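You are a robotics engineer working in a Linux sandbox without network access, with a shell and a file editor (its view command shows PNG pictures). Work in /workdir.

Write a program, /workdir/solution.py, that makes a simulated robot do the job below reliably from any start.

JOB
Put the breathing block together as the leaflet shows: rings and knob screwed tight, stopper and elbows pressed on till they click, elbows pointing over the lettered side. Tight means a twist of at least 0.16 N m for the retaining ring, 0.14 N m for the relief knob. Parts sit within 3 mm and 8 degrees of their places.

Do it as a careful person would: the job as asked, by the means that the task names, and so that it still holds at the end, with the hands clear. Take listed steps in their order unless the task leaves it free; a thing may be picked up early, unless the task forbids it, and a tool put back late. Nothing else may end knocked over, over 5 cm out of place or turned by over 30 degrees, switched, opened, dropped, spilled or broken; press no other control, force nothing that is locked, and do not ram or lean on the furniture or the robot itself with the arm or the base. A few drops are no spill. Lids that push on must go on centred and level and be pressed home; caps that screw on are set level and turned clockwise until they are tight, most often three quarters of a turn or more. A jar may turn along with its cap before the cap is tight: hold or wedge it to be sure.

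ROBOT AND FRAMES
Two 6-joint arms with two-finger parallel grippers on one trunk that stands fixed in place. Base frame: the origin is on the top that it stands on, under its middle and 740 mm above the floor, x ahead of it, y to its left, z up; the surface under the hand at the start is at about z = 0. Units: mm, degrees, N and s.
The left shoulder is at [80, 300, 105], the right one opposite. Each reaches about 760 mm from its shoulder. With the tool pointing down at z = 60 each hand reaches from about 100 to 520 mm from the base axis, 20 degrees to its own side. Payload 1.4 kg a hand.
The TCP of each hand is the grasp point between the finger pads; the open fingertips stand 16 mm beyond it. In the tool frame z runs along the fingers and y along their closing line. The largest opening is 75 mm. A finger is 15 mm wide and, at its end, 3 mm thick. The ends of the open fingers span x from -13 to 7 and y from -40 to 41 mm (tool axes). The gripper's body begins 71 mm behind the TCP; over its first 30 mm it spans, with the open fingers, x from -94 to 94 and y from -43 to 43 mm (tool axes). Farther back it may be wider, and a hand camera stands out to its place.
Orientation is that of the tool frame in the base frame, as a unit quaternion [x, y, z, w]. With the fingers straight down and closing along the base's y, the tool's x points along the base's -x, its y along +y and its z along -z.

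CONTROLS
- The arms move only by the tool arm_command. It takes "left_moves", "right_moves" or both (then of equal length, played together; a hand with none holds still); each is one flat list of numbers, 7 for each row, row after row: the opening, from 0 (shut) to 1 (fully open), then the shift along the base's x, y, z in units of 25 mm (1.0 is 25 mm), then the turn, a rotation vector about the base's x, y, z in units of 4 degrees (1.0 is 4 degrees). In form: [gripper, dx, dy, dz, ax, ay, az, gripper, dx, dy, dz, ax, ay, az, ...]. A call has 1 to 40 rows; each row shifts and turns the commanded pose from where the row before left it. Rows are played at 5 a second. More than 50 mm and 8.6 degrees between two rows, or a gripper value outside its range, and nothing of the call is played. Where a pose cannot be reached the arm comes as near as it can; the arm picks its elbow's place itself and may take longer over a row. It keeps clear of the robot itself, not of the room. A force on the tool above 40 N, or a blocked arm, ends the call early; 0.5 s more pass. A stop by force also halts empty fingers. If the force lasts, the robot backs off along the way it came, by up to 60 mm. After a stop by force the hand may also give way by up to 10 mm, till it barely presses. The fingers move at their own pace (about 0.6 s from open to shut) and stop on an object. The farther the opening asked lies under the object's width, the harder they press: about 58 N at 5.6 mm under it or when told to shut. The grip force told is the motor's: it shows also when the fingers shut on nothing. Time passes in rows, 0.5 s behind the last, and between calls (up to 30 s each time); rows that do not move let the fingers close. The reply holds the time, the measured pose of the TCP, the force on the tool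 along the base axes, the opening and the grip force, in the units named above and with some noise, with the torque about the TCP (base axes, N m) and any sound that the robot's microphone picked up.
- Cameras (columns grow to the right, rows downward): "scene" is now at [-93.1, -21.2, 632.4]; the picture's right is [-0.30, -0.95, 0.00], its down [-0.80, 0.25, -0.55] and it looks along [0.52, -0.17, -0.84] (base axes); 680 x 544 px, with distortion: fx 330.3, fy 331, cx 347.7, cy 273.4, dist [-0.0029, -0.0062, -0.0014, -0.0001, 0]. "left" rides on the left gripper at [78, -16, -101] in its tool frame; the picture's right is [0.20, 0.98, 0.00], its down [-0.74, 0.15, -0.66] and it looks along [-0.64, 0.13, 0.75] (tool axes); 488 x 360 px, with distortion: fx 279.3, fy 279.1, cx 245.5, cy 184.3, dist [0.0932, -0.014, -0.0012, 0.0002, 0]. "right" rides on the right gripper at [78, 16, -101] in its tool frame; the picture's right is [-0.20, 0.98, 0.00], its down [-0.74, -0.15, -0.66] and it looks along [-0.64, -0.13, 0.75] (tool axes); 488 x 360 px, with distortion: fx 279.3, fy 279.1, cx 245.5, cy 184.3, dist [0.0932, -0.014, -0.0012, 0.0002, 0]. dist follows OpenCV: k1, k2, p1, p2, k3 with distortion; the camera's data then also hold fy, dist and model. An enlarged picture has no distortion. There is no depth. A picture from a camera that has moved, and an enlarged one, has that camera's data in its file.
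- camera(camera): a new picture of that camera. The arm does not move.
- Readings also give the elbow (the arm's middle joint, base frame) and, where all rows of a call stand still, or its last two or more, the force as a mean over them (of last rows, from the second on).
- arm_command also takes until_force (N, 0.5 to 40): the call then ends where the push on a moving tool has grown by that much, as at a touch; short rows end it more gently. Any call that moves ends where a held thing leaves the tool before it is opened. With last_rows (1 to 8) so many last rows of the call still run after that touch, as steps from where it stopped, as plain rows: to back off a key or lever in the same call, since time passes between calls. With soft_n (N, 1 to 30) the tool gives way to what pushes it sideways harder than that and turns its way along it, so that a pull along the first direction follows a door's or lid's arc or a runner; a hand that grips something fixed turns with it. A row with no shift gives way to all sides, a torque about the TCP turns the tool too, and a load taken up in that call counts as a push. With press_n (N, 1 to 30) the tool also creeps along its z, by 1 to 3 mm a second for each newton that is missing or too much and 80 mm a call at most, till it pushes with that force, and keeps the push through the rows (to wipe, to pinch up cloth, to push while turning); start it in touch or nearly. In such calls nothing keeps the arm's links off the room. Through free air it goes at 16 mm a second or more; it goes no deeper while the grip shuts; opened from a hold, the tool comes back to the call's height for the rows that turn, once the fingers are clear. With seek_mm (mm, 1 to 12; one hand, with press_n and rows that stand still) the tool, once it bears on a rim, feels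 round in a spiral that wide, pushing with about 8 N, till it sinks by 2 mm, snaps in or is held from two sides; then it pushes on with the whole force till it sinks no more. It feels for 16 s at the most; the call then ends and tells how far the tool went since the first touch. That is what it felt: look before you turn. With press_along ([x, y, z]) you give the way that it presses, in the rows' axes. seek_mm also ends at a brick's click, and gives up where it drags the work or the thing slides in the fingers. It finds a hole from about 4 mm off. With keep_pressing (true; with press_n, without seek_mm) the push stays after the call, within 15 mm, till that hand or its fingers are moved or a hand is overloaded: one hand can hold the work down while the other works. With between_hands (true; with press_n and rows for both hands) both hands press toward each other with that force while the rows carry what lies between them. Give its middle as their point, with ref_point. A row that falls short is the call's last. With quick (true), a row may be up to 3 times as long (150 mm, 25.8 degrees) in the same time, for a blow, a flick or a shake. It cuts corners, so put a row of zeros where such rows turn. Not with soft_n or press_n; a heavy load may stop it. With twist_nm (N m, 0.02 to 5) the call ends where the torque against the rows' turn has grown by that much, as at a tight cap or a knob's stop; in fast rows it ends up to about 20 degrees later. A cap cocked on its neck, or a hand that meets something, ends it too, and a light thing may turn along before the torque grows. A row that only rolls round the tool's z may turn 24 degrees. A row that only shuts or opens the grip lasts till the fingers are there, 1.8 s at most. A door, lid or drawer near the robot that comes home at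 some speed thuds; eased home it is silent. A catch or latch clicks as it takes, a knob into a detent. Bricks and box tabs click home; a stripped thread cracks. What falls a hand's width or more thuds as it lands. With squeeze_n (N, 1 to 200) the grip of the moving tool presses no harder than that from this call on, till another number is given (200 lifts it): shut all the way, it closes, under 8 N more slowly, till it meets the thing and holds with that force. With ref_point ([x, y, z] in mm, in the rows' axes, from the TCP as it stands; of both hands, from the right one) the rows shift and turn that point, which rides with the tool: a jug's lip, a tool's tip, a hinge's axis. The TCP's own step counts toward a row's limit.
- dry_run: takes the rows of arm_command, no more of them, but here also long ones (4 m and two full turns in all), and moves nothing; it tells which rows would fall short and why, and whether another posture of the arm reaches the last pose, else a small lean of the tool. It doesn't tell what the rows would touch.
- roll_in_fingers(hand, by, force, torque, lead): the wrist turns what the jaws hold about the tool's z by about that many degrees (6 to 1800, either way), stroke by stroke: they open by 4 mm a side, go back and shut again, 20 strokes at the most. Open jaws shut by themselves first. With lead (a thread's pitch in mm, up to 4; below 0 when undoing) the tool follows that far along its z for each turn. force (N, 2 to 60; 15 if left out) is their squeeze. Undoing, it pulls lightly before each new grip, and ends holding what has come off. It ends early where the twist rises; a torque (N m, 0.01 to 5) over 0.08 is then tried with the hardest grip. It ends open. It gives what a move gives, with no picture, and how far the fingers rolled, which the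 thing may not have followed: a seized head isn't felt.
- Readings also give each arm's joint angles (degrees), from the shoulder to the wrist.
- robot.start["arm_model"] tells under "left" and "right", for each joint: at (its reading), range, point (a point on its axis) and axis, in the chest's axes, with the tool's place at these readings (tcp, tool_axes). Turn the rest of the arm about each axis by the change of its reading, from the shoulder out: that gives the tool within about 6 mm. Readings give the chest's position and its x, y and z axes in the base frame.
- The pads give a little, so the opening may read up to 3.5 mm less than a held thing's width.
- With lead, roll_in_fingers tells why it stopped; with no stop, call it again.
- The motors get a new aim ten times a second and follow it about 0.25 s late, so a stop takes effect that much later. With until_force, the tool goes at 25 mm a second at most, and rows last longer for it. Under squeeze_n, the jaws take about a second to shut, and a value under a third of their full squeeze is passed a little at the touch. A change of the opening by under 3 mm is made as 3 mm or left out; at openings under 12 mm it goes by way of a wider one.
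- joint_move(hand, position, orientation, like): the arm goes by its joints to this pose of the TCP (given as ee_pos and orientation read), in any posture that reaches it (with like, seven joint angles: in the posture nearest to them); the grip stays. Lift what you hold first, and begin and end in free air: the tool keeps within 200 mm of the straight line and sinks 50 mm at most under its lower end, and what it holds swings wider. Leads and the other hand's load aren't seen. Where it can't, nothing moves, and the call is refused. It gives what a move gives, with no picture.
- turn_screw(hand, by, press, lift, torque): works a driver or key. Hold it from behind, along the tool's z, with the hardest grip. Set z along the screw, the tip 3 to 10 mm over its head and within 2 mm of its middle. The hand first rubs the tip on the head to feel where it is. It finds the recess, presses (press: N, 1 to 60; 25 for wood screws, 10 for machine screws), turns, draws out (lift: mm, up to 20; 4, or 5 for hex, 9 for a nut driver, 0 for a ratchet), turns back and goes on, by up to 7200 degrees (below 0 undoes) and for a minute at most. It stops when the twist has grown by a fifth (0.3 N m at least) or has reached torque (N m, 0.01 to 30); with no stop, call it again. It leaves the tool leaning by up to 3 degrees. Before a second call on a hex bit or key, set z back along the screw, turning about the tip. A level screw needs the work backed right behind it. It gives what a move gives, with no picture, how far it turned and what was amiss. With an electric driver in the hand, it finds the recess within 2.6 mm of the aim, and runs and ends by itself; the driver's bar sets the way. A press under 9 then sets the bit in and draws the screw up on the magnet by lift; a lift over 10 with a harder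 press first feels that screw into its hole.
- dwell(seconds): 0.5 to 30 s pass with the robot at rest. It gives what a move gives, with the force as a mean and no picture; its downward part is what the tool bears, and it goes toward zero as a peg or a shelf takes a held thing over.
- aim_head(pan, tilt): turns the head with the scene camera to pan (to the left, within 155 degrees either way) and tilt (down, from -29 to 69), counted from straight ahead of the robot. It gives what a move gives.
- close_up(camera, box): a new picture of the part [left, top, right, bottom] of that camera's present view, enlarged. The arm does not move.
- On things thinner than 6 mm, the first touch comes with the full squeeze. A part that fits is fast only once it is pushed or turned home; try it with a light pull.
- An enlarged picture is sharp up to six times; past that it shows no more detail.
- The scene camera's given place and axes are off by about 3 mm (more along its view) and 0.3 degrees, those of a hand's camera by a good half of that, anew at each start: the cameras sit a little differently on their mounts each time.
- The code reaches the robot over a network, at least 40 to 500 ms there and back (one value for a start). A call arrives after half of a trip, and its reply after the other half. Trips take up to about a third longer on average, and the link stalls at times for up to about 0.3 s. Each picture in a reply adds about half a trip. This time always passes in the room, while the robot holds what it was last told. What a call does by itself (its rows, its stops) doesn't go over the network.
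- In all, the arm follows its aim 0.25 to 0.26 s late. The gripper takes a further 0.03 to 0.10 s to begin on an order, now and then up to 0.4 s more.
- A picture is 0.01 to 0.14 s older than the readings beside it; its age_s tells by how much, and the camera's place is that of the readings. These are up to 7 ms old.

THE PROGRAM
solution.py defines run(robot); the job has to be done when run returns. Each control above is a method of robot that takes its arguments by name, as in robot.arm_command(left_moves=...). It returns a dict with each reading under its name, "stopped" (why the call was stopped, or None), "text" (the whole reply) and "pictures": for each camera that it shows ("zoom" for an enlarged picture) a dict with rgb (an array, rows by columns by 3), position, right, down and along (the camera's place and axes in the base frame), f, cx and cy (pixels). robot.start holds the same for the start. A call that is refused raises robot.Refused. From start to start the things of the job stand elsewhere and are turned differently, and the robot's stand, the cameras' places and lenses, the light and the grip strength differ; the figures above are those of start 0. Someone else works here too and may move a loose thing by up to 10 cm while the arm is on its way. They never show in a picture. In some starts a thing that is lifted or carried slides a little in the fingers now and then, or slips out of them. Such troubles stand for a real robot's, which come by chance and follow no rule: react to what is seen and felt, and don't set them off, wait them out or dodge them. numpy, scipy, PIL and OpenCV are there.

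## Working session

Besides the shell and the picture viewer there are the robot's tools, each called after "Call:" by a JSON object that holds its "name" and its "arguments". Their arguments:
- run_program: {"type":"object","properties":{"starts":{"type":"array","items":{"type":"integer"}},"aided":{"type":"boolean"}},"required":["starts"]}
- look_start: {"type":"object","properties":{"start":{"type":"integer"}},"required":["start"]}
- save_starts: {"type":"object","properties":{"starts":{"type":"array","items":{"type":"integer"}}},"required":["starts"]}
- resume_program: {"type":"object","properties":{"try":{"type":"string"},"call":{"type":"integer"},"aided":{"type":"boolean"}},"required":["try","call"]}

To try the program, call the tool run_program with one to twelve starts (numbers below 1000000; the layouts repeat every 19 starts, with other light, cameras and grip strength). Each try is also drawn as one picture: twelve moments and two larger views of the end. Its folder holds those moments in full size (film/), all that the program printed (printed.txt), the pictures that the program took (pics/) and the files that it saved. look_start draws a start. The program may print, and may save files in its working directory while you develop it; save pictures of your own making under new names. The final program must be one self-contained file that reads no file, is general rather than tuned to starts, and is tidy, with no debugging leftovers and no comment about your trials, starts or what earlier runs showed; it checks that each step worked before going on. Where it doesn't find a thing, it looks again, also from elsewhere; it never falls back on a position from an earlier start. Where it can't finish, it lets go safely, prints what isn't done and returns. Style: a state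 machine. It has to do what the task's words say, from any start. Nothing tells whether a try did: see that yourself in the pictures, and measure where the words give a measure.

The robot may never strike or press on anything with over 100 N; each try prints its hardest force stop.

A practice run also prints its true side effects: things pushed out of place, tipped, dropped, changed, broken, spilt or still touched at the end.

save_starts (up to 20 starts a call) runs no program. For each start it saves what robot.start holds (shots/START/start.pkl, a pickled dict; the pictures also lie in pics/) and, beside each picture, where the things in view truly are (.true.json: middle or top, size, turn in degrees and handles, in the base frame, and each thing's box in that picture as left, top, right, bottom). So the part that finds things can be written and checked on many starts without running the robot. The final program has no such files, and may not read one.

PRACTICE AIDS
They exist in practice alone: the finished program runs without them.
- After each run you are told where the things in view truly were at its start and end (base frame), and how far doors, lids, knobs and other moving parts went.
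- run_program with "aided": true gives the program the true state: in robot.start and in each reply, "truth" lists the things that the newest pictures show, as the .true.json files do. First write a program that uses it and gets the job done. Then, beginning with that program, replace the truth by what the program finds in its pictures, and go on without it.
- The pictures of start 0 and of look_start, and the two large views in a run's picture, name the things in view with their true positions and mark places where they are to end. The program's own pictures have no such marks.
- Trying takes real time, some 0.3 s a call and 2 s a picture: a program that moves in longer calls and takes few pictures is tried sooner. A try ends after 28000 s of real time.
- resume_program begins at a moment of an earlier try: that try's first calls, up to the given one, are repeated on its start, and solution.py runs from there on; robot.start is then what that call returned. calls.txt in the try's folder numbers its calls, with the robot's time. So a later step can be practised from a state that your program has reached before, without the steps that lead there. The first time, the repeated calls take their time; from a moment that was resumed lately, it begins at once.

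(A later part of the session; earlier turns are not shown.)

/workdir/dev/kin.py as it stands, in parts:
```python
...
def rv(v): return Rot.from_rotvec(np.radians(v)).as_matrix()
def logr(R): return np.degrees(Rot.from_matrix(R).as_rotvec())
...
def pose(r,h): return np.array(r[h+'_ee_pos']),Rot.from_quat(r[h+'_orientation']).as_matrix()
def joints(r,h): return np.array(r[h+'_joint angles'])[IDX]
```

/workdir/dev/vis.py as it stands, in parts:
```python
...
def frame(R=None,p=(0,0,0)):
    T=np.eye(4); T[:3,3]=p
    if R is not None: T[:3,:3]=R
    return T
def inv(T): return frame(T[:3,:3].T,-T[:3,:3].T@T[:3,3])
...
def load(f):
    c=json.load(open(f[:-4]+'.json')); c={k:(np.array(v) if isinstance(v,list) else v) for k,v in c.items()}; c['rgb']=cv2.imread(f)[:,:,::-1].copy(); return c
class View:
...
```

View /workdir/tmp/m.png

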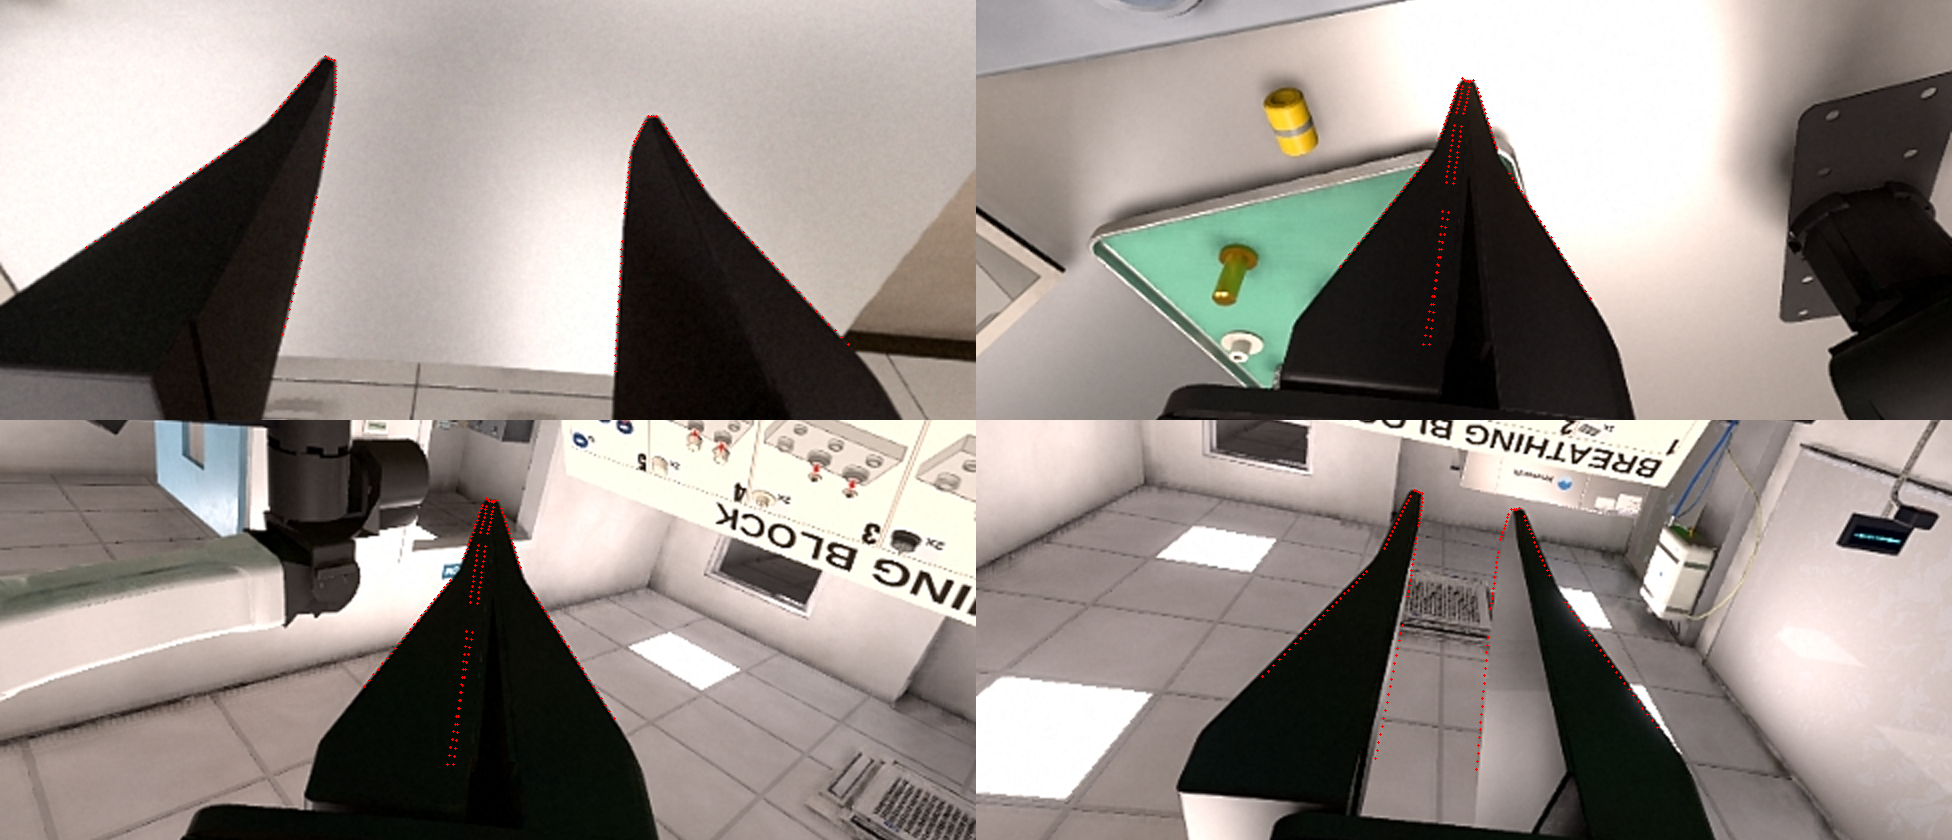

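```bash
cd /workdir; python3 - <<'EOF'
import sys; sys.path.insert(0,'dev')
from ex import *
from vis import *
np.set_printoptions(precision=5)
L=pickle.load(open('runs/006_start2/log.pkl','rb')); V=L['views']
t,h,r,c,z=V[3]
print({k:v for k,v in r.items() if k!='text'}); print(r['text'])
for p in (c,z): print({k:v for k,v in p.items() if k!='rgb'})
for t,h,r,c,z in V[:8]:
    M=inv(frame(*pose(r,h)[::-1]))@View(c).T; print(M[:3,3],logr(M[:3,:3]))
EOF
```

```text
{'stopped': None, 't': 8.9, 'left_ee_pos': [346.8, 322.6, 75.6], 'left_orientation': [-0.035, 0.983, 0.007, 0.181], 'left_ft_force': [3.0, -0.2, 0.1], 'left_moment': [-0.01, 0.02, -0.01], 'left_grip_width': 75.0, 'left_gripper_force': 0.0, 'left_joint angles': [-4.4, -5.1, 0.0, 120.9, 43.4, 90.0, -0.4], 'left_elbow': [56.1, 300.0, 368.0], 'right_ee_pos': [399.2, -295.7, 130.6], 'right_orientation': [0.003, 1.0, 0.005, 0.004], 'right_ft_force': [-1.1, 0.5, -0.3], 'right_moment': [0.05, 0.04, -0.02], 'right_grip_width': 75.0, 'right_gripper_force': 0.1, 'right_joint angles': [0.3, 24.8, 0.0, 72.9, 81.9, 89.4, 0.8], 'right_elbow': [190.9, -299.0, 344.9], "left joints allow a turn about the tool's z of": [120.0, -120.0], 'chest position': [-0.1, -0.0, 104.9], 'chest axes': [[1.0, 0.0, 0.0], [0.0, 1.0, 0.0], [0.0, 0.0, 1.0]], 'head pan, tilt': [-7.4, 55.7], 'truth': [{'name': 'breathing block', 'centre': [352.0, -95.0, 31.0], 'size': [240.0, 140.0, 62.0], 'yaw': 139.0, 'tilt': 0, 'foot_top_z': [0.0, 62.0]}, {'name': 'valve seat', 'centre': [285.0, 139.0, 29.0], 'size': [37.0, 37.0, 41.0], 'yaw': 172.0, 'tilt': 0, 'foot_top_z': [8.0, 49.0]}, {'name': 'valve disc', 'centre': [420.0, 327.0, 14.0], 'size': [27.0, 27.0, 12.0], 'yaw': -82.0, 'tilt': 0, 'foot_top_z': [8.0, 20.0]}, {'name': 'valve dome', 'centre': [403.0, 105.0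, 27.0], 'size': [45.0, 45.0, 37.0], 'yaw': -50.0, 'tilt': 0, 'foot_top_z': [8.0, 45.0]}, {'name': 'flow sensor', 'centre': [294.0, 194.0, 22.0], 'size': [18.0, 18.0, 28.0], 'yaw': -33.0, 'tilt': 0, 'foot_top_z': [8.0, 36.0]}, {'name': 'valve seat', 'centre': [291.0, -328.0, 29.0], 'size': [37.0, 37.0, 41.0], 'yaw': -84.0, 'tilt': 0, 'foot_top_z': [8.0, 49.0]}, {'name': 'valve dome', 'centre': [357.0, -312.0, 27.0], 'size': [45.0, 45.0, 37.0], 'yaw': 95.0, 'tilt': 0, 'foot_top_z': [8.0, 45.0]}, {'name': 'relief poppet', 'centre': [435.0, 268.0, 24.0], 'size': [21.0, 21.0, 32.0], 'yaw': -108.0, 'tilt': 0, 'foot_top_z': [8.0, 40.0]}, {'name': 'relief spring', 'centre': [347.0, 95.0, 23.0], 'size': [20.0, 20.0, 30.0], 'yaw': -65.0, 'tilt': 0, 'foot_top_z': [8.0, 38.0]}, {'name': 'retaining ring', 'centre': [358.0, 205.0, 16.0], 'size': [56.0, 56.0, 16.0], 'yaw': 39.0, 'tilt': 0, 'foot_top_z': [8.0, 24.0]}, {'name': 'hose elbow', 'centre': [313.0, 307.0, 27.0], 'size': [34.0, 56.0, 38.0], 'yaw': -7.0, 'tilt': 0, 'foot_top_z': [8.0, 46.0]}, {'name': 'retaining ring', 'centre': [377.0, -405.0, 16.0], 'size': [56.0, 56.0, 16.0], 'yaw': -84.0, 'tilt': 0, 'foot_top_z': [8.0, 24.0]}, {'name': 'hose elbow', 'centre': [458.0, -477.0, 27.0], 'size': [34.0, 56.0, 38.0], 'yaw': 175.0, 'tilt': 0, 'foot_top_z': [8.0, 46.0]}, {'name': 'relief knob', 'centre': [445.0, -346.0, 24.0], 'size': [44.0, 44.0, 32.0], 'yaw': 155.0, 'tilt': 0, 'foot_top_z': [8.0, 40.0]}, {'name': 'port stopper', 'centre': [455.0, -402.0, 19.0], 'size': [26.0, 26.0, 21.0], 'yaw': -84.0, 'tilt': 0, 'foot_top_z': [8.0, 29.0]}, {'name': 'block valve tray', 'centre': [341.0, 209.0, 7.0], 'size': [260.0, 240.0, 14.0], 'yaw': -86.0, 'tilt': 0, 'foot_top_z': [0.0, 14.0]}], 'pictures': {}}
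t: 8.9
left_ee_pos: [346.8, 322.6, 75.6]
left_orientation: [-0.035, 0.983, 0.007, 0.181]
left_ft_force: [3.0, -0.2, 0.1]
left_moment: [-0.01, 0.02, -0.01]
left_grip_width: 75.0
left_gripper_force: 0.0
left_joint angles: [-4.4, -5.1, 0.0, 120.9, 43.4, 90.0, -0.4]
left_elbow: [56.1, 300.0, 368.0]
right_ee_pos: [399.2, -295.7, 130.6]
right_orientation: [0.003, 1.0, 0.005, 0.004]
right_ft_force: [-1.1, 0.5, -0.3]
right_moment: [0.05, 0.04, -0.02]
right_grip_width: 75.0
right_gripper_force: 0.1
right_joint angles: [0.3, 24.8, 0.0, 72.9, 81.9, 89.4, 0.8]
right_elbow: [190.9, -299.0, 344.9]
left joints allow a turn about the tool's z of: [120.0, -120.0]
chest position: [-0.1, -0.0, 104.9]
chest axes: [[1.0, 0.0, 0.0], [0.0, 1.0, 0.0], [0.0, 0.0, 1.0]]
head pan, tilt: [-7.4, 55.7]
{'position': array([240.4, 297.2, 141. ]), 'right': array([-0.2591,  0.9631, -0.0727]), 'down': array([0.4402, 0.1848, 0.8786]), 'along': array([ 0.8597,  0.1957, -0.4719]), 'f': 279.3, 'cx': 245.5, 'cy': 184.3, 'fy': 279.1, 'dist': array([ 0.0932, -0.014 , -0.0012,  0.0002,  0.    ]), 'model': 'radial', 'age_s': 0.132}
{'position': array([240.4, 297. , 140.7]), 'right': array([-0.2588,  0.9632, -0.0731]), 'down': array([0.4389, 0.1847, 0.8793]), 'along': array([ 0.8605,  0.1955, -0.4705]), 'f': 978.7, 'cx': 281.5, 'cy': 298.4, 'age_s': 0.129}
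[  77.98517  -17.55892 -100.06482] [-34.46737 -28.10806  74.57619]
[  77.31633  -16.89693 -100.05248] [-34.41362 -28.12532  74.6543 ]
[  77.74152  -17.67479 -100.5172 ] [-34.33686 -27.93997  74.58533]
[ 77.55616 -17.67537 -99.57863] [-34.50193 -28.16682  74.5906 ]
[  78.17991  -16.95792 -100.30244] [-34.18802 -27.98898  74.66697]
[ 77.20912 -17.55343 -99.88157] [-34.49597 -28.16439  74.53953]
[  77.94229  -17.02104 -100.51927] [-34.23557 -28.05481  74.76094]
[  77.35805  -17.39768 -100.09552] [-34.43758 -28.12237  74.47496]
```

```bash
cd /workdir; cat > tmp/kin2.py <<'EOF'
import sys; sys.path.insert(0,'dev')
from ex import *
from vis import *
from scipy.optimize import least_squares
D=[]
for run in ('005_start4','005_start5'):
    L=pickle.load(open(f'runs/{run}/log.pkl','rb')); D+=[(h,r,q) for h,r,c,q in L['views']]
L=pickle.load(open('runs/006_start2/log.pkl','rb')); D+=[(h,r,None) for t,h,r,c,z in L['views']]
L=pickle.load(open('runs/007_start4/log.pkl','rb')); D+=[('left',r,None) for r,z,c in L['views']]
def canon(q,h): return (np.array(q)-[0,0,0,0,90,0])*([-1,1,1,1,-1,-1] if h=='left' else 1)*[1,1,1,1,SG5,SG6]
def fk(q,h,k):
    R1=rv([0,0,q[0]]); s=lambda a:np.array([np.sin(np.radians(a)),0,np.cos(np.radians(a))])
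    ph=q[1]+q[2]+q[3]; W=np.array([k[0],0,k[1]])+k[2]*s(q[1])+k[3]*s(q[1]+q[2]+k[4])+k[5]*s(ph)
    R=R1@rv([0,ph,0])@rv([q[4],0,0])@rv([0,0,q[5]])
    return R1@W+[k[9],k[10] if h=='left' else -k[10],0]+R@k[6:9],R
k0=np.array([20,105,264,252.2,-13.75,74,44,0,166.6,60,300])
for SG5 in (1,-1):
  for SG6 in (1,-1):
    def res(k):
        e=[]
        for h,r,_ in D:
            p,R=fk(canon(joints(r,h),h),h,k); a,B=pose(r,h); e.append(np.r_[a-p,logr(B@R.T)])
        return np.array(e)
    e=res(k0); print(SG5,SG6,e.std(0))
    if e.std()<2:
        k=least_squares(lambda k:np.r_[res(k).ravel(),(k-k0)*.3],k0).x; print(k,res(k).std(0),res(k).mean(0),np.abs(res(k)).max(0)); best=SG5,SG6
SG5,SG6=best
prev=None
for h,r,qc in D[:24]:
    q=canon(joints(r,h),h); qc=canon(qc,h)
    if prev is not None: print(h[0],'dq',np.round(q-prev),'lag',qc-q,'F',r[h+'_ft_force'],r[h+'_moment'])
    prev=q
EOF
python3 tmp/kin2.py
```

```text
1 1 [0.18 0.19 0.24 0.05 0.06 0.06]
[ 20.01 105.24 263.87 252.35 -13.74  74.04  44.04   0.01 166.26  59.96 300.04] [0.17 0.17 0.23 0.05 0.06 0.06] [-0.    0.    0.   -0.   -0.01  0.  ] [0.47 0.49 0.52 0.11 0.14 0.18]
1 -1 [40.15 33.    6.85 10.43 10.65 82.59]
-1 1 [39.57 37.4   6.85 10.93 11.18 15.99]
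-1 -1 [46.33 40.43  0.24  3.12  4.28 86.15]
r dq [ -8.  10. -13.   8.  -7. -23.] lag [ 0.04  0.32 -0.37  0.61 -0.33 -0.36] F [-2.2, -2.9, -1.3] [0.04, -0.09, -0.05]
r dq [ 3. -4.  2. -3.  4.  5.] lag [ 0.17 -0.07 -0.25 -0.1   0.58  0.51] F [3.2, 3.8, 1.5] [0.04, 0.05, 0.07]
r dq [  0. -13.  18.  -8.   0. -58.] lag [-0.06 -0.1  -0.03 -0.49 -0.25 -0.46] F [2.1, 2.0, 0.4] [-0.02, 0.01, 0.0]
r dq [  8.   8. -11.  10.   3.  51.] lag [ 0.24  0.4  -0.39  0.45  0.63  0.57] F [-1.3, -3.3, -1.6] [0.05, 0.0, -0.04]
r dq [-14.   7.  -6.  -3. -12.  -5.] lag [ 0.08  0.75 -0.65  0.15 -0.6  -0.39] F [-0.9, -0.8, 0.5] [-0.03, 0.0, -0.01]
r dq [  2.  -3.   8.  -5.   5. -13.] lag [ 0.24 -0.27  0.05 -0.4   0.42 -0.31] F [1.9, 2.9, 0.3] [-0.03, 0.05, 0.01]
r dq [  4.  -6.   4.  -2.   6. -22.] lag [ 0.25 -0.18 -0.07 -0.38  0.57 -0.18] F [2.5, 2.6, 1.6] [0.01, 0.05, -0.01]
r dq [ -2.   4.  -3.   2.  -0. -86.] lag [ 0.04  0.25 -0.22  0.3  -0.19 -0.17] F [-2.5, -1.7, -2.1] [0.01, -0.03, -0.03]
r dq [-10. -22.  27. -16. -11.  50.] lag [-0.11  0.01  0.02 -0.35 -0.4   0.62] F [1.6, 2.4, 1.3] [0.0, 0.02, 0.01]
r dq [  3.  21. -26.  19.   2. -52.] lag [ 0.24  0.36 -0.25  0.4   0.61 -0.16] F [-2.0, -2.8, -2.1] [0.03, -0.02, -0.04]
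r dq [ 4.  0. -3.  4.  6. 90.] lag [ 0.09 -0.06 -0.14  0.48  0.43  0.78] F [1.9, 1.1, -0.1] [0.02, -0.01, 0.04]
r dq [ -3.  -2.   6. -11.  -4. -56.] lag [ 0.14 -0.03  0.08 -0.58 -0.31 -0.38] F [2.6, 2.7, 0.8] [-0.05, -0.03, -0.06]
r dq [ 1. -3.  1.  6.  3. 45.] lag [ 0.05 -0.18  0.16  0.25  0.38  0.72] F [2.3, 1.9, 0.5] [0.02, -0.03, 0.01]
r dq [-15.   0.  -2.  -1. -12. -65.] lag [ 0.03  0.11  0.07 -0.56 -0.39 -0.39] F [-2.3, -1.5, 0.2] [-0.03, 0.02, -0.04]
r dq [ 19.   2.  -4.   4.   7. 131.] lag [ 0.3   0.4  -0.36  0.4   0.36  0.67] F [-2.0, -3.6, -1.6] [0.05, 0.01, 0.0]
l dq [-94.  10. -10.   4.  13.   6.] lag [0.14 0.06 0.01 0.32 0.47 0.61] F [-2.9, 2.9, -1.9] [0.0, -0.02, 0.02]
l dq [ -4.  -0.   3.  -3.  -4. -19.] lag [-0.11 -0.29  0.13 -0.43 -0.57 -0.76] F [1.3, -1.2, 0.8] [0.02, 0.01, -0.04]
l dq [ -15.    1.   -5.    4.  -16. -142.] lag [-0.15  0.08  0.    0.14 -0.46 -0.69] F [-0.5, 3.8, -0.7] [-0.05, 0.01, -0.06]
l dq [ 24.  -0.  -1.   0.  16. 152.] lag [-0.02  0.44 -0.67  0.68  0.33  0.65] F [-2.1, 0.9, -0.5] [0.02, -0.05, 0.02]
l dq [-15. -18.  24. -12. -10. -73.] lag [ 0.04  0.03 -0.17 -0.18 -0.26 -0.5 ] F [1.4, -1.8, 0.1] [0.02, 0.05, -0.02]
l dq [12. -1.  3. -2. 14. 53.] lag [-0.12  0.04 -0.12 -0.32  0.21  0.49] F [1.6, -1.2, 0.8] [0.06, 0.03, 0.02]
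l dq [-12.   9. -14.   8.  -5. -76.] lag [ 0.1   0.49 -0.47  0.6  -0.29 -0.64] F [-0.9, 1.4, -0.5] [0.01, 0.01, -0.02]
l dq [ 3.  9. -6.  0. -6. 61.] lag [ 0.05  0.45 -0.56  0.13 -0.33  0.69] F [-2.2, 3.3, -1.3] [0.01, 0.03, 0.06]
```

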